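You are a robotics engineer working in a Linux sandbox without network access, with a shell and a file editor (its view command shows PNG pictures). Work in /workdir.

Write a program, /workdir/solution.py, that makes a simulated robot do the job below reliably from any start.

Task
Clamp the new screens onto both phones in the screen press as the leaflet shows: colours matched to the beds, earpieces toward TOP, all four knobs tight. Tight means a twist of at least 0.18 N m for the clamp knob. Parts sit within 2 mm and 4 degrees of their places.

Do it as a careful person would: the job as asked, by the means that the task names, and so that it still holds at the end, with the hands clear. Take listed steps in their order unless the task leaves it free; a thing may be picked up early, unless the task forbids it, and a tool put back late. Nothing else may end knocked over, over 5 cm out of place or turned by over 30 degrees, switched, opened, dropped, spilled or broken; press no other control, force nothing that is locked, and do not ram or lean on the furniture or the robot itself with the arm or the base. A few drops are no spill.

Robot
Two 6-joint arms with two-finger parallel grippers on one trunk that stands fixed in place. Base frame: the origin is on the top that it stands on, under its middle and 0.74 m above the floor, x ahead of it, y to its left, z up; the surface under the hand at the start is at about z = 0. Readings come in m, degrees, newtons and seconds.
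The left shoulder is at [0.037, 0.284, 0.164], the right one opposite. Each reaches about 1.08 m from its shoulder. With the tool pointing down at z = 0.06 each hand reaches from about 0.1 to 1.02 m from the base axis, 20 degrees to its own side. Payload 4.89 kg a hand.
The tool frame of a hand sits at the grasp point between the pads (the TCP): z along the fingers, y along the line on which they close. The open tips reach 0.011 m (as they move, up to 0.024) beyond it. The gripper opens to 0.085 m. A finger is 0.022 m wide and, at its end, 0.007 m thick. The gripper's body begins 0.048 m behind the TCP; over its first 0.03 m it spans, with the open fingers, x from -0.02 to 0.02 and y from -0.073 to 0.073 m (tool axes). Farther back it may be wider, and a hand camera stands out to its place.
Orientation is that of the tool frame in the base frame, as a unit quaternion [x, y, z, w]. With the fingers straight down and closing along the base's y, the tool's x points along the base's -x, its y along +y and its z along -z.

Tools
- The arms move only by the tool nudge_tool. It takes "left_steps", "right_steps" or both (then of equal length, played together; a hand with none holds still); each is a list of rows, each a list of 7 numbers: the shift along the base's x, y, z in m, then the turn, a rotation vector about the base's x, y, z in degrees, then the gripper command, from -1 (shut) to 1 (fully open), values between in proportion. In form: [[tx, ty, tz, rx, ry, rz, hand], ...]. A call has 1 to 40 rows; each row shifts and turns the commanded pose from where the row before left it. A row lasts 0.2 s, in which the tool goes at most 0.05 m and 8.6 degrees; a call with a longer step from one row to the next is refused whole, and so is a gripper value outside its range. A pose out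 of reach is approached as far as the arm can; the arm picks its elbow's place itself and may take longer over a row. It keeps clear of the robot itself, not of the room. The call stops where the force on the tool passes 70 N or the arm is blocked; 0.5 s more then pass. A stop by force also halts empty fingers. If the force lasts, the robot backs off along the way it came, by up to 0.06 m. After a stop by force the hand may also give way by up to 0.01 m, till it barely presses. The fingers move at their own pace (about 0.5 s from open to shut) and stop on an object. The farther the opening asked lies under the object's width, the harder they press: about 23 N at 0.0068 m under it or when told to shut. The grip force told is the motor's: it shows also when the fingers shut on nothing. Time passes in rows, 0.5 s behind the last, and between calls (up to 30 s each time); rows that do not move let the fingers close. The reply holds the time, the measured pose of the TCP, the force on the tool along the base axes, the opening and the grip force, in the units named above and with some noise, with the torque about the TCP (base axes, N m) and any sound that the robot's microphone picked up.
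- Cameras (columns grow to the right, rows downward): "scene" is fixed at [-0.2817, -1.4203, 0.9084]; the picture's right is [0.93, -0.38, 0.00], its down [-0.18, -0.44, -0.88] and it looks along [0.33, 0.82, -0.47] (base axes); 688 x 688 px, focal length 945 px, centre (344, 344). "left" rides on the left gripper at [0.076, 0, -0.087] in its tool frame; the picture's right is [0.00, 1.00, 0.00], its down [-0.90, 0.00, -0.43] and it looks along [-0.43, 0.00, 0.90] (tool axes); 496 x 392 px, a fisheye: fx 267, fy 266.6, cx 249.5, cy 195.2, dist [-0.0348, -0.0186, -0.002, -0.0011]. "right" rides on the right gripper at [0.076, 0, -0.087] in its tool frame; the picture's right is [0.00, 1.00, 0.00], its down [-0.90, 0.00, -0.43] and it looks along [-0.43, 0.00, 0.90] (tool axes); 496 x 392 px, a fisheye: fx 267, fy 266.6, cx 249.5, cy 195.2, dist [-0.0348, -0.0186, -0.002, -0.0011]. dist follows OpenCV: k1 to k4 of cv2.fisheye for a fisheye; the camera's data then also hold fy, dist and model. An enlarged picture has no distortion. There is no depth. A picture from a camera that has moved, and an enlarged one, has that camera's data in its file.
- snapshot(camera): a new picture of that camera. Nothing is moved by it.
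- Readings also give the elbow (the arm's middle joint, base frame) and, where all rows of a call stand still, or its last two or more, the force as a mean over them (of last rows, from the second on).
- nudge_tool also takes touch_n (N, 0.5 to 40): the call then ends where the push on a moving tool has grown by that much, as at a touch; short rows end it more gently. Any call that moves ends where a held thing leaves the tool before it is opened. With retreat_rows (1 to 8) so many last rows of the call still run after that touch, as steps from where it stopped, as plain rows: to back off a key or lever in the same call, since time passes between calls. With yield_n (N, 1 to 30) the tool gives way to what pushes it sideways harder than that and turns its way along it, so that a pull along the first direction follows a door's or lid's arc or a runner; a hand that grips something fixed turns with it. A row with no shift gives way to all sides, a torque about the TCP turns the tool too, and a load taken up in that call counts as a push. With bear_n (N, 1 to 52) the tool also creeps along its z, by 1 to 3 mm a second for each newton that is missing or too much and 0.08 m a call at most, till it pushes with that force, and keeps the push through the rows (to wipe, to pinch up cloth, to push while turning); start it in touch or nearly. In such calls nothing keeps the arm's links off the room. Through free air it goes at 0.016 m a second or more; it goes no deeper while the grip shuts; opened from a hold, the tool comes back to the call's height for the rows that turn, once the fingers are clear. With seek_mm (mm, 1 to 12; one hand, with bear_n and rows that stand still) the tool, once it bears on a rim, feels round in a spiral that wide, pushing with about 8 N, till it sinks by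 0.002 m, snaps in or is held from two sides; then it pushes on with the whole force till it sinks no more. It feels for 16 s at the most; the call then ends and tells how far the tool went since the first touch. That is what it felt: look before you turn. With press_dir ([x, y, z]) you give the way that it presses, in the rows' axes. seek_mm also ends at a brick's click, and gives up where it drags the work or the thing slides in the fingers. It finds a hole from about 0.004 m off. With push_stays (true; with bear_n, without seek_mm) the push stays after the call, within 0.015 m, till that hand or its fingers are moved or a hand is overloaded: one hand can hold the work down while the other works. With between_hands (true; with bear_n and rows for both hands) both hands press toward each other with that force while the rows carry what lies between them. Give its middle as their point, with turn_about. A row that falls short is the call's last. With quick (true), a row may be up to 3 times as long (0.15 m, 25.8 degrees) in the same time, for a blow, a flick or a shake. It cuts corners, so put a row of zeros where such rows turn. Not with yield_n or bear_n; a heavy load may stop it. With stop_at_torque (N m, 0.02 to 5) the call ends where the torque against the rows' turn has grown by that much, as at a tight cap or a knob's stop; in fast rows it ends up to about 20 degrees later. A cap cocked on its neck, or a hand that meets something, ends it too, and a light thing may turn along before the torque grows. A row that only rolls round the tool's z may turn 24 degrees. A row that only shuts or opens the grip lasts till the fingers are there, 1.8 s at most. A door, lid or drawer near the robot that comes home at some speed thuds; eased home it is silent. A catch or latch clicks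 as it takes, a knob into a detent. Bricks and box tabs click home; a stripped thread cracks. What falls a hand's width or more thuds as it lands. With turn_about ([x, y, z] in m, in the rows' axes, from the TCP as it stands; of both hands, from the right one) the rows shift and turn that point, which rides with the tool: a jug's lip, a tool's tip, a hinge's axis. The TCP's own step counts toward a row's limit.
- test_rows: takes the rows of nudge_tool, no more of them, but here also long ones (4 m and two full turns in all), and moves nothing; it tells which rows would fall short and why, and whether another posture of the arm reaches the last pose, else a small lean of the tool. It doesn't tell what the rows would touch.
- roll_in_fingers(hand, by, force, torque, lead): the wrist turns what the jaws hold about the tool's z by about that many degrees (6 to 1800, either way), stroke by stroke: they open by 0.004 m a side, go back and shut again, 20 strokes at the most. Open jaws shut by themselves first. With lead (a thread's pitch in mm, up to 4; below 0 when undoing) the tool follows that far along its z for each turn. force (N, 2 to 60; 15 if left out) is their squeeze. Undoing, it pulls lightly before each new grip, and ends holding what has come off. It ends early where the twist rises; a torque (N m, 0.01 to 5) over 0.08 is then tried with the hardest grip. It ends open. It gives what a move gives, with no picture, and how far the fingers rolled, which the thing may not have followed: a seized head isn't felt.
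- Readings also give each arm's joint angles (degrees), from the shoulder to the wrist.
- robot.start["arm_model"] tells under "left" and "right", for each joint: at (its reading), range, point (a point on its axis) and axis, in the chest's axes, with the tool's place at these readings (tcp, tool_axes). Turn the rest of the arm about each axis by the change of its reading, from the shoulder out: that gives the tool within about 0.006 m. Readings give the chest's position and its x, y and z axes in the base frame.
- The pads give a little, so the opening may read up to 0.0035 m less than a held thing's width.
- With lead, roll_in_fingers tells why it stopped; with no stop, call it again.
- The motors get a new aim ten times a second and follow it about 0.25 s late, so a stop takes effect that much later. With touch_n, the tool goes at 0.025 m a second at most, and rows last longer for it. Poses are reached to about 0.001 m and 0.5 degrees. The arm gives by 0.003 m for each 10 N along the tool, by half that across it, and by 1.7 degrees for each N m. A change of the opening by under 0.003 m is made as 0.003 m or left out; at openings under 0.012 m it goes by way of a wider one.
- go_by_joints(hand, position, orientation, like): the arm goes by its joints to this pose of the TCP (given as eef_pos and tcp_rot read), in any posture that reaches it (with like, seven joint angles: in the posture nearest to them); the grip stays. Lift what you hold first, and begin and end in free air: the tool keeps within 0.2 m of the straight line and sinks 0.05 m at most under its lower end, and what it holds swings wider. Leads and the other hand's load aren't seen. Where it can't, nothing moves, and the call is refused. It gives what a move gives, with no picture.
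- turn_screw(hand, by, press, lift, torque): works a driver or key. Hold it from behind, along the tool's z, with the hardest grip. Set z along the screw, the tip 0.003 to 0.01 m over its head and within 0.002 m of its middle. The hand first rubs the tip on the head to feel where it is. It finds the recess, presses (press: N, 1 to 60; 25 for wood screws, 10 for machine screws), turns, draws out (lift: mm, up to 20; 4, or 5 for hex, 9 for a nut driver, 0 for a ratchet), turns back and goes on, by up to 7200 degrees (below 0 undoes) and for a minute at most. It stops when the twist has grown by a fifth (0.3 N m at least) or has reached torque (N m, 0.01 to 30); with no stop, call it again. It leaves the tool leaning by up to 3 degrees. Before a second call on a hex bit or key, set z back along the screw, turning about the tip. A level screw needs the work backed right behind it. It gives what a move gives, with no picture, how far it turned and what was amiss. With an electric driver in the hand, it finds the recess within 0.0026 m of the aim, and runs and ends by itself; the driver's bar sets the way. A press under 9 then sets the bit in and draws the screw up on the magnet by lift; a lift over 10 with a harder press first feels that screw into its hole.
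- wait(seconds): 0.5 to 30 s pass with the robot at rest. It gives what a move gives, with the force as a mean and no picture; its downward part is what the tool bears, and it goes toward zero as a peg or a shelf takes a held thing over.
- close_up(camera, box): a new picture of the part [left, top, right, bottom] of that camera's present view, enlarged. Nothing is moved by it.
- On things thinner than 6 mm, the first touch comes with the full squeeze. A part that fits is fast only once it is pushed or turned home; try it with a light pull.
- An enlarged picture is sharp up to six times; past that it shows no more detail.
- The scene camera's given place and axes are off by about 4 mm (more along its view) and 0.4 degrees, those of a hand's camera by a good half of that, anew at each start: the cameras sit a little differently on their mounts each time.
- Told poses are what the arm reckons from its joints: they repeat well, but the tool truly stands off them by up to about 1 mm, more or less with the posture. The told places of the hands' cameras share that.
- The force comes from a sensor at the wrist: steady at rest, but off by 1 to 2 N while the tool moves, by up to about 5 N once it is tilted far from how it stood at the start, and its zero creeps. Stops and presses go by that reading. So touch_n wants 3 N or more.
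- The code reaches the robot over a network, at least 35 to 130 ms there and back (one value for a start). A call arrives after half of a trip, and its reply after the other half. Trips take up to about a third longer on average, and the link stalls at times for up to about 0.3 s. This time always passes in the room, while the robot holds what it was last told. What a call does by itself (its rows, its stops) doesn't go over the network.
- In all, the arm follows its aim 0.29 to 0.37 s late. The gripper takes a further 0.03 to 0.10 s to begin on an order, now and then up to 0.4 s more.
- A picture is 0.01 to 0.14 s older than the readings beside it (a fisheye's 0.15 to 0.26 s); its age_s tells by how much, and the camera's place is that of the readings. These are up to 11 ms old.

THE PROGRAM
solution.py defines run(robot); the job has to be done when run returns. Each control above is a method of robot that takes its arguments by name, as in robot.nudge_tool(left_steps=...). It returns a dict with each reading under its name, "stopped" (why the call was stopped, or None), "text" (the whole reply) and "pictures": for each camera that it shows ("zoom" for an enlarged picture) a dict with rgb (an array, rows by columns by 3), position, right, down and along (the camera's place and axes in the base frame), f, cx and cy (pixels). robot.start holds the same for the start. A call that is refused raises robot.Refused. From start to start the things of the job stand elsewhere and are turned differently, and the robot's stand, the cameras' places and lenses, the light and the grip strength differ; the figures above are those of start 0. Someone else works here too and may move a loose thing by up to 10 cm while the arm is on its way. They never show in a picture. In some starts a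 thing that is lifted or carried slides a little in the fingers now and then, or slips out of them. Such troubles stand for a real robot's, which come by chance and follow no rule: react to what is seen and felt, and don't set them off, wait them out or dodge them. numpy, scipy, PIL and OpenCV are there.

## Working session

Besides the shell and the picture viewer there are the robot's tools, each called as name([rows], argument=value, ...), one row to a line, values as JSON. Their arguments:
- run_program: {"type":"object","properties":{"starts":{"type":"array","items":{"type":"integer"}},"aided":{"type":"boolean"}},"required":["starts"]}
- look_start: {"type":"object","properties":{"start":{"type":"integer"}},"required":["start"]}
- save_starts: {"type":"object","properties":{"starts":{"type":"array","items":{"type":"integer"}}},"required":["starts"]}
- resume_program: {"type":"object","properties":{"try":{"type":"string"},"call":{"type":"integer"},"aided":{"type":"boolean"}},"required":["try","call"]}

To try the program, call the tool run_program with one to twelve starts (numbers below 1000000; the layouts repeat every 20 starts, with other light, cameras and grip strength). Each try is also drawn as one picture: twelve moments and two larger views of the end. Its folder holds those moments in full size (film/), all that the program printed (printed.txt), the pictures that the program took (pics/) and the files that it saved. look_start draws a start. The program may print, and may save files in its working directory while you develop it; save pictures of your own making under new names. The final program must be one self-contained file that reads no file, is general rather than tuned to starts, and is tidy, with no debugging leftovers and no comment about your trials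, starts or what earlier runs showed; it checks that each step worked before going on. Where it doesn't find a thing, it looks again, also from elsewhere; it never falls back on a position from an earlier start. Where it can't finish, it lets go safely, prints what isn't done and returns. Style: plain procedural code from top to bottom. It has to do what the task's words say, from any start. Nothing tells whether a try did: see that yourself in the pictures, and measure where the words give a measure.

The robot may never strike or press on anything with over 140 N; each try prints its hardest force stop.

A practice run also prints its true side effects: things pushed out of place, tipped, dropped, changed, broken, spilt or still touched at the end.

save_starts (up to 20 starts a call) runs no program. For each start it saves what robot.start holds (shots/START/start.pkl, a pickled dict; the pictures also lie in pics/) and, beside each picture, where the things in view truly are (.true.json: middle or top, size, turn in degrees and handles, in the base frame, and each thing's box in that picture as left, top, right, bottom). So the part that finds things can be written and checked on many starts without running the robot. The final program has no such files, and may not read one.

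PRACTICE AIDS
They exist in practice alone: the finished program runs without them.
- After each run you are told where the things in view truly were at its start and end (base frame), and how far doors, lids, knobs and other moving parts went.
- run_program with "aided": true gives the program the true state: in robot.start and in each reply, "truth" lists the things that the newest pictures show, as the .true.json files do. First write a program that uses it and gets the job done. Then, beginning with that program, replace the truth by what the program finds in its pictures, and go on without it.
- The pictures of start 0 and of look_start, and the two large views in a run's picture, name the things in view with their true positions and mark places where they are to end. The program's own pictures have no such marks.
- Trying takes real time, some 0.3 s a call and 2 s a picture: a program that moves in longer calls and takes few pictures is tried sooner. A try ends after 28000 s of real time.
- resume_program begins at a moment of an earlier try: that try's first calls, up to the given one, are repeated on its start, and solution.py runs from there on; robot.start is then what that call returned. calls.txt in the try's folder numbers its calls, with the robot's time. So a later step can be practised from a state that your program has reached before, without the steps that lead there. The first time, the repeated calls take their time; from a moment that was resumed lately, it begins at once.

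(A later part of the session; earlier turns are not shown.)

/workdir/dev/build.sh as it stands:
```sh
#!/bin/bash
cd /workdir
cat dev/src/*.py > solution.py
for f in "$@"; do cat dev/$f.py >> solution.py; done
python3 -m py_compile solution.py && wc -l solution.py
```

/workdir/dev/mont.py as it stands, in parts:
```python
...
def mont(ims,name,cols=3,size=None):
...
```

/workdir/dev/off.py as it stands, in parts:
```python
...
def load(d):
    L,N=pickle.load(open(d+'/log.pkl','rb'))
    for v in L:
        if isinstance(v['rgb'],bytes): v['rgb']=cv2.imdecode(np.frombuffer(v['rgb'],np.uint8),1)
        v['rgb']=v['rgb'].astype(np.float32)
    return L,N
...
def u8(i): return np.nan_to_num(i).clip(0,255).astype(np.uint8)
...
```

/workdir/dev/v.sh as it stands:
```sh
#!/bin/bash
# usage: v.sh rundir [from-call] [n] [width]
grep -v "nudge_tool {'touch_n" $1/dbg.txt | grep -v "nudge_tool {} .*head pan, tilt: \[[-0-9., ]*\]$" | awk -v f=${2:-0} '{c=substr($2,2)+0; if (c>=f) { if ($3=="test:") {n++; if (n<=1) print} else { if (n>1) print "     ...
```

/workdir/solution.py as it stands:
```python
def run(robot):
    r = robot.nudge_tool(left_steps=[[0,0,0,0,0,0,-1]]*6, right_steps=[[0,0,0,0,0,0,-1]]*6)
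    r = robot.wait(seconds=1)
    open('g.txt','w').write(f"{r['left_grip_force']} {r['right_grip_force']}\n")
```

```bash
cd /workdir && for k in 123 126 132; do echo == $k; dev/v.sh runs/022_start$k 0 400 190 | grep -v "roll_in\|test:\|tests$\|DONE" | awk '{$1="";print}' | sed -e 's/ cpu.*//' -e "s/('\[[^]]*\]', 'rel', /(/" -e 's/ ((\([0-9-]*\), \([0-9.]*\)), (\([0-9-]*\), \([0-9.]*\)))/ s\2,\4/' | awk '/CHOOSE/{printf "\n%s %s %s %s |", $1,$3,$4,$11; next} /pick True/{next} {$1=""; printf "%s", $0}' | sed -e 's/sight v/S/g; s/grip v/G/g; s/lower/L/g; s/True //g' | cut -c1-330; done
```

```text
== 123
 ROOM 0.646 0.598 [454.0 10.0 0.0 -1.0 0.0 0.0] LOOSE v15 pad(0.330,0.133,v9.1) knob(0.357,0.382,v8.0) pad(0.249,-0.204,v8.0) plate(0.345,0.224,v7.4) body(0.174,0.157,v7.3) knob(0.388,-0.362,v7.0) knob(0.285,0.494,v5.0) knob(0. CALIB v24 right [267.5 -15.1 16.0 0.0 0.0 0.0] [-1.7 1.4 -2.7 0.0 -0.2 0.1] 1 s1.0,1.0 CALIB v33 left 
#124 body white ('right', | S35 ('[3.5 -1.1 3.3 -0.0 0.3 0.1]') s0.99,0.99 G36 [-0.0 0.8 -0.1 -0.1 -0.3 0.9] s0.97,0.97 L [0.4 0.1 0.1] 0.43 S38 ('[0.3 -0.1 -0.2 -0.3 0.1 -0.4]') s0.98,0.98
#167 body black ('left', | S40 ('[3.0 2.9 2.8 1.6 0.4 0.1]') s0.97,0.97 G41 [0.2 0.4 -0.4 -0.1 -0.1 0.1] s0.91,0.91 L [ 0.2 -0.1 0.3] 0.29 S43 ('[0.1 -0.2 0.4 0.2 0.3 0.1]') s0.96,0.96
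#205 screen white ('right', | S45 ('[-2.9 2.5 -2.7 -0.2 -0.1 -0.6]') s0.9,0.91 G46 [0.1 -0.1 0.4 -0.0 0.3 0.5] s0.88,0.89 L [0.3 0.1 0.6] 0.36 S48 ('[0.1 0.4 -0.4 -0.0 0.2 -0.6]') s0.89,0.89
#245 screen black ('left', | S50 ('[-4.8 0.6 -2.7 1.6 0.4 -0.1]') s0.98,0.98 G51 [0.1 0.7 -0.5 -0.1 -0.6 0.3] s0.88,0.94 L [ 0.7 0.2 -0.2] 0.33 S53 ('[-0.5 0.5 -0.3 -0.1 -1.0 -1.8]') s0.87,0.89
#281 pad None ('left', | S55 ('[-1.8 -1.6 -1.2 -0.0 -0.2 0.2]') s1.0,1.0 G56 [-0.0 -0.4 -0.1 0.0 0.1 -0.2] s0.95,0.97 L False [ 0.8 -0.3 6.4] 0.27 G57 [0.0 0.0 -0.0 0.0 0.0 -0.0] s0.97,0.97 L [-0.4 0.4 -0.2] 0.52 S59 ('[0.2 -0.0 -0.1 0.3 -0.3 -0.1]') s0.96,0.96
#323 pad None ('left', | S61 ('[-0.1 -4.1 -1.4 1.6 -0.2 0.2]') s1.0,1.0 G62 [0.2 -1.3 0.3 -0.0 0.1 -0.7] s0.97,0.97 L False [-0.3 -0.2 6.3] 0.21 G63 [-0.0 0.1 -0.1 -0.0 0.2 -0.4] s0.96,0.99 L [-0.1 0.6 0.5] 0.26 S65 ('[0.1 -0.4 -0.3 -0.1 -0.3 0.4]') s1.0,1.0
#365 plate None ('left', | S67 ('[0.1 3.8 0.8 -0.1 -0.0 0.6]') s1.0,1.0 G68 [-0.1 -0.6 0.1 -0.1 -0.1 -0.4] s1.0,1.0 L [-0.2 0. -0.5] 0.27 S70 ('[-0.0 0.2 -0.9 -0.2 0.2 0.6]') s1.0,1.0
#397 plate None ('left', | S72 ('[4.2 -0.3 0.5 1.6 -0.2 0.6]') s1.0,1.0 G73 [0.1 -0.8 -0.1 0.1 0.1 -0.5] s1.0,1.0 L [-0.1 0.5 -0.3] 0.3 S75 ('[0.4 -0.2 -0.4 0.3 -0.2 0.4]') s1.0,1.0
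#434 bar None ('left', | S77 ('[0.4 -1.9 3.9 -0.1 -1.8 -4.9]') s0.72,0.76 nudge_tool {} [0.4812, 0.3674, 0.0336] 0.0 [-0.5, -0.7, 1.7] stopped in row 3 (left hand): the held thing left the tool; the commanded pose is now the measured one | pick False 0.028
#454 bar None ('left', | S79 ('[-0.5 -8.1 -3.8 1.5 0.7 3.3]') s0.82,0.83 G80 [-0.6 0.0 -0.5 0.1 0.2 0.1] s0.95,0.95 L [ 0.5 -0.2 -0.1] 0.25 S82 ('[0.7 0.1 0.3 0.1 -1.0 -0.5]') s0.72,0.73
#487 bar None ('right', | S84 ('[-3.0 3.1 0.1 -0.7 -0.6 3.4]') s0.76,0.76 G85 [0.0 0.6 2.1 -0.2 1.6 -0.1] s0.64,0.64 L [ 0. -0.2 1.5] 0.38 S87 ('[0.4 0.4 -1.2 0.1 -0.2 4.4]') s0.66,0.67
#525 bar None ('right', | S89 ('[-0.1 -0.3 0.4 0.1 -0.0 -5.0]') s0.71,0.73 G90 [-0.4 0.0 0.7 -0.2 -0.5 0.0] s0.95,0.95 L [ 0.7 0.3 -0.3] 0.4 S92 ('[-0.6 -0.2 -0.4 -0.4 -0.4 5.9]') s0.73,0.75
#561 bar None ('right', | S94 ('[0.2 0.0 -0.5 -0.0 0.2 3.9]') s0.73,0.73 pick False 0.0284
#569 bar None ('right', | S96 ('[0.3 -0.2 0.5 0.0 0.8 -4.5]') s0.7,0.71 G97 [-0.4 0.1 1.4 0.0 0.5 -0.0] s0.66,0.66 L [-0.2 0.1 0.4] 0.39 S99 ('[0.1 -0.1 -0.6 0.3 0.3 5.7]') s0.66,0.69
#605 bar None ('right', | S101 ('[0.3 0.3 1.2 0.0 0.8 -3.4]') s0.68,0.69 G102 [-0.1 0.4 -0.9 0.1 -0.4 -0.1] s0.97,0.97 L [0.1 0.1 0.1] 0.15 S104 ('[0.1 -0.3 -0.1 0.1 0.6 0.4]') s0.69,0.69
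#646 knob None ('left', | S106 ('[-2.8 -2.3 4.9 0.0 0.0 0.0]') s0.95,0.95 G107 [0.1 0.4 0.4 0.0 0.2 0.2] s0.87,0.87 L [ 0.3 0.8 -0.7] 0.22
#694 knob None ('right', | S109 ('[-1.9 3.4 4.8 0.0 0.0 0.0]') s0.98,0.98 G110 [-0.2 0.3 1.0 -0.0 1.0 -0.1] s0.93,0.95 L [ 0.6 -0.2 -0.5] 0.32
#740 knob None ('left', | S112 ('[-4.5 -2.0 4.5 0.0 0.0 0.0]') s0.95,0.95 G113 [0.4 -0.3 0.0 0.0 0.4 0.3] s0.81,0.82 L [ 0.6 -0.5 -1.1] 0.1
#779 knob None ('left', | travel failed left [315.5 534.2 130.9 0.0 15.0 0.0] at [184.2 -61.7 109.4 -160.1 0.3 -0.8] S115 ('[-0.3 0.6 5.7 0.0 0.0 0.0]') s0.88,0.93 G116 [0.2 0.3 -0.2 -0.0 0.2 0.1] s0.92,0.92 L [ 0.3 0.3 -0.3] 0.26 END tests 282
== 126
 ROOM 0.75 0.742 [562.0 222.0 0.0 -1.0 0.0 0.0] LOOSE v15 pad(0.393,-0.057,v8.7) knob(0.174,-0.263,v8.0) plate(0.388,-0.140,v7.4) pad(0.426,0.307,v7.1) body(0.276,0.284,v6.4) body(0.236,-0.037,v6.3) knob(0.334,-0.362,v6.0) bar( CALIB v24 right [367.5 134.6 15.6 -0.1 0.0 0.0] [-1.9 -1.4 3.3 0.2 -0.2 -0.1] 1 s1.0,1.0 CALIB v33 lef
#120 body white ('left', | S35 ('[-1.1 -1.0 2.8 0.1 -0.3 -0.4]') s0.99,1.0 G36 [-0.0 -0.4 0.4 0.0 0.4 0.2] s0.96,0.96 L [ 0.5 0.1 -0. ] 0.28 S38 ('[0.4 0.5 -0.1 -0.1 -0.2 -0.3]') s0.99,0.99
#153 body black ('left', | S40 ('[3.6 -4.8 3.4 -0.2 -0.0 -0.2]') s0.97,0.98 G41 [-0.1 -0.6 0.4 0.1 0.0 -0.9] s0.89,0.93 L [0.3 0.1 0.2] 0.14 S43 ('[0.1 0.3 0.2 -0.1 0.2 -0.0]') s0.96,0.96
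#187 screen white ('left', | S45 ('[5.0 0.5 -2.0 0.0 -0.2 -0.8]') s0.87,0.87 G46 [-0.1 0.2 0.1 0.0 0.1 1.1] s0.85,0.86 L [0.4 0. 1.4] 0.44 S48 ('[0.4 0.2 -1.2 0.1 -0.9 -1.2]') s0.79,0.8
#223 screen black ('left', | S50 ('[-1.2 4.3 -2.3 -0.2 0.1 0.3]') s0.98,0.98 G51 [-0.6 -0.5 0.7 0.1 -0.5 -1.5] s0.86,0.86 L [-0. -0.4 1.7] 0.39 S53 ('[0.6 0.4 -1.1 -0.0 -0.4 -0.3]') s0.91,0.91
#259 pad None ('left', | S55 ('[3.5 -1.8 -1.0 0.1 -0.6 -0.2]') s1.0,1.0 G56 [-0.1 0.0 0.4 -0.1 0.3 0.4] s0.87,0.87 L [-0.2 0.3 0.3] 0.35 S58 ('[0.1 0.6 -0.6 -0.0 -0.1 -0.4]') s1.0,1.0
#293 pad None ('left', | S60 ('[-1.8 -3.1 -0.6 -0.2 0.1 0.2]') s1.0,1.0 G61 [0.4 -0.3 0.4 0.1 0.1 -0.6] s0.87,0.89 L [-0.3 -0.2 0.4] 0.2 S63 ('[-0.0 -0.6 -0.8 0.0 0.2 0.5]') s1.0,1.0
#328 plate None ('left', | S65 ('[0.4 0.4 1.2 0.1 -0.2 -0.1]') s1.0,1.0 G66 [-0.2 0.1 -0.0 0.1 -0.0 0.3] s1.0,1.0 L [-0.4 -0.1 -0.4] 0.09 S68 ('[-0.4 0.1 -0.8 -0.0 -0.1 0.0]') s1.0,1.0
#364 plate None ('left', | S70 ('[-1.0 1.3 1.2 -0.1 0.2 0.2]') s1.0,1.0 G71 [0.0 -0.3 0.0 -0.0 -0.1 -0.2] s1.0,1.0 L [ 0.5 -0.5 0.6] 0.06 S73 ('[-0.3 0.5 -0.9 0.0 0.3 0.4]') s1.0,1.0
#401 bar None ('left', | S75 ('[1.2 2.1 0.4 0.2 -0.1 -4.0]') s0.74,0.74 G76 [0.0 0.1 0.2 -0.3 -3.5 0.1] s0.71,0.71 L [-0.4 -0.4 -0.3] 0.26 S78 ('[-1.0 -0.4 -0.3 0.2 -0.8 -5.7]') s0.76,0.76
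#434 bar None ('left', | S80 ('[0.3 0.3 -0.5 0.2 0.4 3.5]') s0.71,0.73 G81 [0.0 0.0 0.2 -0.0 0.8 0.1] s0.96,0.96 L [ 0.3 -0.4 -0.4] 0.16 S83 ('[0.1 -0.2 -0.0 -0.2 0.2 -5.9]') s0.75,0.75
#464 bar None ('left', | S85 ('[0.2 0.2 -0.7 0.0 -0.6 -5.7]') s0.71,0.71 pick False 0.0281
#472 bar None ('left', | S87 ('[-0.5 0.0 0.4 0.0 -0.3 12.4]') s0.73,0.82 G88 [-0.9 -0.5 1.6 0.2 0.8 -0.0] s0.96,0.96 L [-0.2 0.4 1.2] 0.24 S90 ('[0.9 0.5 -1.3 0.1 -0.0 -6.7]') s0.87,0.88
#508 bar None ('left', | S92 ('[-0.2 0.2 0.5 -0.0 -0.3 -6.7]') s0.7,0.7 pick False 0.0281
#516 bar None ('left', | S94 ('[0.1 0.1 -0.3 0.0 -0.0 14.1]') s0.71,0.85 G95 [-0.7 0.0 1.9 -0.1 0.4 -0.1] s0.97,0.97 L [ 0.3 -0.1 0.7] 0.19 S97 ('[0.6 -0.0 -0.7 0.2 -0.5 -6.2]') s0.86,0.86
#550 bar None ('left', | S99 ('[0.1 -0.0 -0.3 -0.0 0.0 3.0]') s0.67,0.69 G100 [0.2 -0.1 1.4 -0.1 -0.6 0.1] s0.64,0.64 L [-0.3 -0.4 1.4] 0.2 S102 ('[-0.7 -0.3 -1.1 0.2 -0.7 -6.3]') s0.76,0.77
#582 bar None ('left', | S104 ('[0.2 0.1 -0.0 0.1 0.5 -5.9]') s0.74,0.74 pick False 0.0281
#590 bar None ('left', | S106 ('[0.4 0.1 -0.4 -0.0 0.4 12.6]') s0.74,0.84 G107 [-0.7 -0.4 1.5 -0.3 -0.3 -0.0] s0.99,0.99 L [ 0.6 -0.2 -0.1] 0.32 S109 ('[0.6 0.0 -0.8 0.2 -0.4 -6.8]') s0.83,0.83
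#623 bar None ('left', | S111 ('[-0.4 -0.0 0.1 -0.0 -0.2 3.9]') s0.69,0.71 G112 [0.4 0.4 0.2 0.1 0.2 0.0] s0.64,0.64 L [ 0.4 0.1 -0. ] 0.34 S114 ('[0.0 -0.6 3.5 -0.1 1.6 -2.3]') s0.63,0.67
#653 bar None ('left', | S116 ('[0.7 0.4 -1.1 0.0 -0.1 -0.2]') s0.71,0.71 G117 [0.0 -0.0 -3.2 -0.0 -1.7 0.1] s0.83,0.95 L [ 0.4 0.6 -0.4] 0.21 S119 ('[0.5 0.2 -1.1 -0.1 -0.0 -1.7]') s0.77,0.77
#689 bar None ('left', | S121 ('[-0.8 -2.7 0.6 -0.2 -0.1 -4.7]') s0.77,0.77 pick False 0.0281
#708 bar None ('left', | S123 None s0.1,0.19 NEAR v127 4 bar [380.7 -250.2 10.6 -0.2 -0.1 -4.7] -> [332.2 -203.8 9.5 -0.2 -0.0 3.0] 7 s0.77,0.77
#730 bar None ('left', | S129 ('[0.4 0.2 1.6 -0.1 0.3 -3.7]') s0.75,0.75 G130 [-0.1 0.1 -0.4 0.1 0.1 0.0] s0.94,0.95 L [ 0.3 -0.4 -0.5] 0.32 S132 ('[0.3 -0.3 -1.2 -0.1 -0.4 -6.3]') s0.72,0.73
#762 bar None ('left', | S134 ('[-0.3 0.2 0.2 0.1 -0.1 3.1]') s0.66,0.69 G135 [0.3 -0.1 1.4 -0.1 -0.7 0.0] s0.65,0.65 L [ 0.3 -0.3 1.2] 0.76 S137 ('[0.7 0.2 0.6 0.1 -0.4 1.2]') s0.62,0.62
#796 knob None ('left', | S139 ('[-2.4 -1.3 5.6 0.0 0.0 0.0]') s0.94,0.94 G140 [0.2 0.2 0.2 0.0 -0.0 0.2] s0.97,0.99 L [ 0.6 0.4 -1.2] 0.4
#834 knob None ('left', | S142 ('[-1.4 0.4 5.3 0.0 0.0 0.0]') s0.92,0.93 G143 [-0.2 -0.5 1.0 0.0 0.9 -1.6] s0.87,0.86 L [ 0.1 0.4 -0.3] 0.3
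#870 knob None ('left', | S145 ('[0.1 2.7 6.3 0.0 0.0 0.0]') s0.86,0.88 G146 [0.2 0.0 0.1 0.0 -0.2 0.1] s0.91,0.93 L [ 0.1 -0.3 -0.8] 0.19
#915 knob None ('right', | S148 ('[3.1 5.2 4.8 0.0 0.0 0.0]') s0.95,0.95 G149 [0.3 0.9 0.3 0.0 -0.2 0.1] s1.0,1.0 L [ 0.6 0.1 -0.9] 0.43 END tests 276
== 132
 ROOM 0.598 0.642 [402.0 34.0 0.0 -2.0 0.0 0.0] LOOSE v15 pad(0.283,-0.126,v9.2) pad(0.288,0.217,v8.5) knob(0.409,-0.248,v8.0) plate(0.292,-0.216,v6.9) knob(0.472,0.413,v6.0) plate(0.273,0.307,v5.6) body(0.132,0.198,v5.2) body( CALIB v24 right [218.1 34.8 15.6 0.1 0.0 0.0] [0.7 1.5 0.2 0.2 -0.2 0.3] 1 s1.0,1.0 CALIB v33 left [21
#124 body white ('right', | S35 ('[0.8 -0.8 2.3 0.3 -0.0 -0.2]') s0.99,0.99 G36 [0.2 -0.4 0.2 -0.0 0.1 0.0] s0.97,0.97 settle failed [0.2 -0.1 1.9 -0.1 -0.0 -0.0] L False [-0.1 -0.1 26.1] 0.12 G37 [0.0 -0.0 -0.1 -0.0 -0.1 -0.0] s0.96,0.96 settle failed [-0.1 -0.1 1.9 -0.1 -0.1 0.0] L False [ 0.1 -0.1 26.1] 0.15 G38 [0.0 -0.0 0.0
#177 body black ('right', | S44 ('[-1.5 0.9 2.2 -2.0 0.0 0.2]') s0.98,0.98 G45 [0.0 -0.5 0.0 0.0 0.1 0.0] s0.92,0.96 L [ 0.3 0.1 -0.2] 0.15 S47 ('[0.4 0.6 -0.3 0.1 0.1 -0.2]') s0.93,0.93
#232 screen white ('right', | S49 ('[-1.3 7.2 -3.2 0.3 -0.2 -0.4]') s0.9,0.9 pick False 0.0691
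#262 screen white ('right', | S51 ('[-0.0 -0.1 0.3 0.0 0.2 -0.1]') s0.86,0.86 G52 [-0.5 -0.5 0.5 -0.3 -0.1 -0.4] s0.88,0.88 L [-0.4 0.4 1.1] 0.25 S54 ('[-0.2 0.5 -0.2 0.1 -0.4 -0.3]') s0.87,0.87
#303 screen black ('left', | S56 ('[-5.0 -0.9 -3.2 1.8 -0.4 -0.1]') s0.99,0.99 G57 [0.2 -0.3 0.5 0.0 0.2 -1.2] s0.87,0.88 L False [ 0.2 -0. 8.3] 0.36 G58 [-2.1 0.2 0.7 0.0 -1.1 -1.2] s0.83,0.84 L False [-0.5 -0.3 10.8] 0.41 G59 [2.2 -0.1 -0.8 -0.1 0.9 0.6] s0.8,0.88 L [ 0.4 -0.1 1.4] 0.5 S61 ('[-0.3 0.4 -0.1 -0.3 -0.3 -0.7]') s0
#359 pad None ('left', | S63 ('[-0.0 2.5 -0.8 0.1 -0.0 0.2]') s1.0,1.0 G64 [-0.1 0.5 -0.3 0.0 -0.2 0.3] s0.89,0.91 L [-0.2 -0. 0. ] 0.16 S66 ('[0.1 0.4 -0.5 -0.0 -0.3 -0.2]') s0.9,0.9
#395 pad None ('left', | S68 ('[-1.0 -0.4 -1.3 -2.2 -0.3 -0.1]') s1.0,1.0 G69 [-0.3 0.1 -0.2 -0.1 -0.1 -0.1] s0.89,0.93 L False [ 0.2 -0.4 5.6] 0.27 G70 [-0.0 -0.0 0.2 -0.1 0.1 -0.1] s0.9,0.9 L [-0.1 -0.1 0.5] 0.4 S72 ('[0.3 0.6 -0.5 -0.2 -0.1 -0.3]') s1.0,1.0
#444 plate None ('right', | S74 ('[2.8 -0.7 -0.0 0.3 -0.2 -0.5]') s1.0,1.0 G75 [0.1 0.0 0.2 -0.1 -0.2 0.7] s1.0,1.0 L [ 0.2 0.1 -0.2] 0.21 S77 ('[0.3 0.6 -0.8 0.1 0.1 -0.1]') s1.0,1.0
#479 plate None ('right', | S79 ('[-0.7 1.9 0.5 -2.0 0.1 -0.1]') s1.0,1.0 G80 [-0.1 0.6 0.1 0.0 -0.1 0.7] s0.94,1.0 L [0.2 0.5 0.2] 0.39 S82 ('[0.0 0.4 -0.5 -0.2 0.2 -0.0]') s1.0,1.0
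#526 bar None ('right', | travel failed right [302.2 518.4 134.4 -62.0 15.0 0.0] at [386.0 -28.2 347.1 34.9 -0.1 -0.0] S84 ('[1.7 -2.2 0.0 0.4 -0.6 -5.0]') s0.81,0.81 G85 [-0.4 -0.3 -0.5 0.4 -0.0 0.0] s0.65,0.65 L [-0.4 0.7 -0.4] 0.42 S87 ('[0.4 -0.9 -0.2 -0.1 -0.3 4.9]') s0.75,0.75
#559 bar None ('right', | S89 ('[0.1 -0.1 -0.2 0.0 -0.1 -3.6]') s0.73,0.77 G90 [-0.2 0.5 0.3 -0.1 -0.2 -0.0] s0.97,0.97 L [0.7 0. 0. ] 0.45 S92 ('[-0.2 0.1 -1.1 -0.1 -0.0 5.6]') s0.73,0.78
#595 bar None ('right', | S94 ('[0.2 -0.3 0.1 0.0 -0.2 -4.4]') s0.66,0.73 G95 [-0.2 0.5 0.5 0.0 0.2 -0.0] s0.69,0.69 L [-0.2 0.3 -0.6] 0.13 S97 ('[0.4 0.0 -1.2 -0.1 -0.2 5.2]') s0.73,0.75
#628 bar None ('right', | S99 ('[-0.2 0.1 0.5 0.0 0.1 4.8]') s0.75,0.75 pick False 0.0284
#636 bar None ('right', | S101 ('[0.2 -0.2 -0.2 0.0 0.1 -3.9]') s0.67,0.69 G102 [-0.1 -0.5 1.5 -0.1 0.3 -0.0] s0.66,0.68 L [0.3 0.2 0.6] 0.49 S104 ('[0.1 0.1 -0.8 -0.1 -0.0 5.6]') s0.74,0.74
#672 bar None ('right', | S106 ('[0.1 -0.2 0.8 -0.0 1.0 -3.5]') s0.71,0.75 G107 [0.3 -0.0 0.2 -0.0 0.3 -0.0] s0.72,0.72 L [-0.1 0.4 1. ] 0.66 S109 ('[-0.3 -0.1 0.5 -0.1 0.8 0.5]') s0.69,0.69
#709 bar None ('left', | travel failed left [227.5 -509.1 136.1 -170.0 0.0 0.0] at [385.8 28.0 346.9 -34.7 0.3 0.3] S111 ('[-0.9 0.7 0.1 -1.0 -0.7 -3.7]') s0.75,0.76 G112 UNSEEN s0.24,0.49 L False [-0.5 -0.2 7.2] 0.63 G113 UNSEEN s0.26,0.32 L False [ 0.1 -1.5 25.1] 0.78 G114 UNSEEN s0.3,0.38 L False [-0.2 2.6 6.6] 1.38 PUT FAILE
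#769 bar None ('left', | S120 ('[0.1 0.4 1.4 -0.1 0.6 0.9]') s0.73,0.74 G121 [-0.3 0.2 -0.3 0.0 -0.0 0.0] s0.93,0.93 L [-0.8 -0.4 0.4] 0.39 S123 ('[-0.4 -0.5 -0.0 -0.1 0.3 -5.4]') s0.82,0.82
#805 bar None ('left', | S125 ('[-0.2 -0.1 -0.9 0.1 -0.6 3.9]') s0.73,0.76 G126 [-0.0 0.8 0.6 -0.0 0.5 0.1] s0.9,0.9 L [ 0.2 -0.6 -0.3] 0.19 S128 ('[-0.1 -0.5 -0.3 -0.1 0.1 -5.4]') s0.78,0.8
#837 bar None ('left', | S130 ('[0.1 -0.0 -0.7 0.1 -0.5 3.6]') s0.73,0.74 G131 [0.1 0.3 0.5 -0.1 0.6 0.1] s0.91,0.91 L [ 0.1 0.2 -0.1] 0.19 S133 ('[-0.0 0.1 0.0 -0.1 0.1 -5.7]') s0.78,0.79
#869 bar None ('left', | S135 ('[0.1 0.2 -0.4 0.0 -0.3 -4.8]') s0.72,0.72 pick False 0.0284
#877 bar None ('left', | S137 ('[-0.5 -0.0 -1.0 0.0 -0.5 3.8]') s0.7,0.73 G138 [0.1 0.3 2.2 -0.7 -0.4 0.1] s0.61,0.61 L [-0.3 -0.2 1. ] 0.3 S140 ('[-0.6 -0.5 -1.0 0.1 -0.6 -5.5]') s0.73,0.74
#909 bar None ('left', | S142 ('[0.3 -0.6 5.8 0.2 3.2 2.7]') s0.67,0.74 nudge_tool {} [0.2176, -0.0112, 0.0952] 0.0 [0.2, -0.1, -0.4] stopped in row 5 (left hand): the held thing left the tool; the commanded pose is now the measured one | PUT FAILED False [217.0 -12.0 79.2 0.2 2.6 -2.9] NEAR v146 4 bar [217.0 -12.0 79.2 0.2 2.6 
#953 knob None ('left', | S148 ('[-1.7 3.9 6.3 0.0 0.0 0.0]') s0.94,0.94 G149 [0.4 -1.3 -1.1 -0.1 -0.4 -0.8] s0.89,0.92 L [ 0. -0.7 3.8] 0.3
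#993 knob None ('left', | S151 ('[-2.1 -0.5 4.8 0.0 0.0 0.0]') s0.89,0.9 G152 [0.7 -0.3 0.3 0.0 -0.5 -1.0] s0.82,0.85 L [ 0.4 -0.4 -1.2] 0.35
#1032 knob None ('left', | travel failed left [175.3 581.2 120.2 30.0 30.0 -0.0] at [301.9 81.0 108.9 -134.8 -0.1 -0.8] S154 ('[3.9 0.7 5.9 0.0 0.0 0.0]') s0.92,0.96 G155 False [-0.9 0.2 -0.2 -0.9 -13.2 7.7] s0.93,0.93 G156 False [0.5 0.4 -0.4 -1.2 15.3 -9.1] s0.93,0.98 G157 False [-0.4 -0.2 -0.2 -0.9 -13.1 7.7] s0.8,0.86 G158 [
#1084 knob None ('left', | S160 ('[0.9 -3.2 5.3 0.0 0.0 0.0]') s0.93,0.95 G161 [-0.3 0.7 0.2 0.0 0.2 0.1] s0.82,0.82 L [ 0.3 0.5 -0.8] 0.11 END tests 344
```

```bash
cd /workdir && dev/build.sh dbg >/dev/null && cat > dev/t20.py <<'EOF'
exec(open('/workdir/dev/off.py').read())
ims=[]
for d,idx in (('121',(86,87,85)),('126',(74,75,78)),('132',(110,111,112))):
    L,N=load('runs/022_start'+d)
    for i in idx:
        ims.append(u8(L[i]['rgb']))
mont(ims,'barm',3,496)
EOF
cat dev/mont.py; python3 dev/t20.py; dev/v.sh runs/022_start132 700 30 260
```

```text
import cv2,numpy as np
def mont(ims,name,cols=3,size=None):
    if size: ims=[cv2.resize(i,(size,int(size*i.shape[0]/i.shape[1])),interpolation=cv2.INTER_AREA) for i in ims]
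    ims=[cv2.cvtColor(i,cv2.COLOR_GRAY2RGB) if i.ndim==2 else i for i in ims]
    H=max(i.shape[0] for i in ims); W=max(i.shape[1] for i in ims)
    rows=(len(ims)+cols-1)//cols
    o=np.zeros((rows*H,cols*W,3),np.uint8)
    for k,i in enumerate(ims): o[k//cols*H:k//cols*H+i.shape[0],k%cols*W:k%cols*W+i.shape[1]]=i
    cv2.imwrite('/workdir/pics/'+name+'.png',o[...,::-1])
1025.4 #703  sight v109 ('[218.3 80.9 47.1 180.0 0.8 0.5]', 'rel', '[-0.3 -0.1 0.5 -0.1 0.8 0.5]') ((132, 0.69), (132, 0.69))
1025.4 #703 DONE
1040.5 #709 CHOOSE bar None [220.6 -469.7 10.0 10.0 0.0 0.0] ('left', '[0.0 0.0 16.1 180.0 0.0 0.0]', '[218.2 -10.9 46.9 -0.1 0.0 0.0]') cpu 50
1040.5 #709  travel failed left [227.5 -509.1 136.1 -170.0 0.0 0.0] at [385.8 28.0 346.9 -34.7 0.3 0.3]
1051.7 #715  sight v111 ('[219.6 -469.2 10.1 9.0 -0.7 -3.7]', 'rel', '[-0.9 0.7 0.1 -1.0 -0.7 -3.7]') ((208, 0.75), (212, 0.76))
1069.5 #726  pick True 0.0159
1076.6 #729  grip v112 True UNSEEN ((-80, 0.24), (-3, 0.49))
1087.8 #735  lower False [-0.5 -0.2  7.2] 0.63
1092.0 #739  grip v113 True UNSEEN ((-98, 0.26), (-45, 0.32))
1101.6 #745  lower False [ 0.1 -1.5 25.1] 0.78
1105.3 #749  grip v114 True UNSEEN ((-82, 0.3), (-32, 0.38))
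1111.5 #752  lower False [-0.2  2.6  6.6] 1.38
1113.7 #753  PUT FAILED False [217.3 -10.7 87.0 0.0 -0.0 -0.0]
1133.4 #766 NEAR v118 4 bar [217.3 -10.7 87.0 0.0 -0.0 -0.0] -> [219.6 -12.2 45.4 14.4 -0.2 -0.1] 7 ((379, 0.73), (385, 0.74))
1142.3 #769 CHOOSE bar None [219.6 -12.2 45.4 14.4 -0.2 -0.1] ('left', '[-0.0 0.0 16.1 -0.0 0.0 -0.0]', '[218.2 -10.9 46.9 -0.1 0.0 0.0]') cpu 61
1148.7 #775  sight v120 ('[219.6 -11.8 46.8 14.3 0.4 0.8]', 'rel', '[0.1 0.4 1.4 -0.1 0.6 0.9]') ((166, 0.73), (170, 0.74))
1165.9 #786  pick True 0.0159
1168.4 #789  grip v121 True [-0.3 0.2 -0.3 0.0 -0.0 0.0] ((130, 0.93), (130, 0.93))
1180.2 #795  lower True [-0.8 -0.4  0.4] 0.39
1189.2 #803  sight v123 ('[217.8 -11.4 46.8 -0.1 0.3 -5.4]', 'rel', '[-0.4 -0.5 -0.0 -0.1 0.3 -5.4]') ((264, 0.82), (264, 0.82))
1189.2 #805 CHOOSE bar None [217.8 -11.4 46.8 -0.1 0.3 -5.4] ('left', '[-0.0 -0.0 16.1 0.0 0.0 0.0]', '[218.2 -10.9 46.9 -0.1 0.0 0.0]') cpu 63
1195.9 #811  sight v125 ('[217.6 -11.6 45.9 -0.0 -0.3 -1.5]', 'rel', '[-0.2 -0.1 -0.9 0.1 -0.6 3.9]') ((184, 0.73), (216, 0.76))
1208.1 #818  pick True 0.0159
1210.2 #821  grip v126 True [-0.0 0.8 0.6 -0.0 0.5 0.1] ((122, 0.9), (122, 0.9))
1221.8 #827  lower True [ 0.2 -0.6 -0.3] 0.19
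1230.9 #835  sight v128 ('[218.1 -11.4 46.5 -0.2 0.1 -5.4]', 'rel', '[-0.1 -0.5 -0.3 -0.1 0.1 -5.4]') ((232, 0.78), (244, 0.8))
1230.9 #837 CHOOSE bar None [218.1 -11.4 46.5 -0.2 0.1 -5.4] ('left', '[-0.0 -0.0 16.1 0.0 0.0 -0.0]', '[218.2 -10.9 46.9 -0.1 0.0 0.0]') cpu 66
1238.0 #843  sight v130 ('[218.2 -11.5 45.9 -0.0 -0.4 -1.8]', 'rel', '[0.1 -0.0 -0.7 0.1 -0.5 3.6]') ((186, 0.73), (198, 0.74))
1255.7 #854  pick True 0.0159
1257.8 #857  grip v131 True [0.1 0.3 0.5 -0.1 0.6 0.1] ((124, 0.91), (124, 0.91))
```

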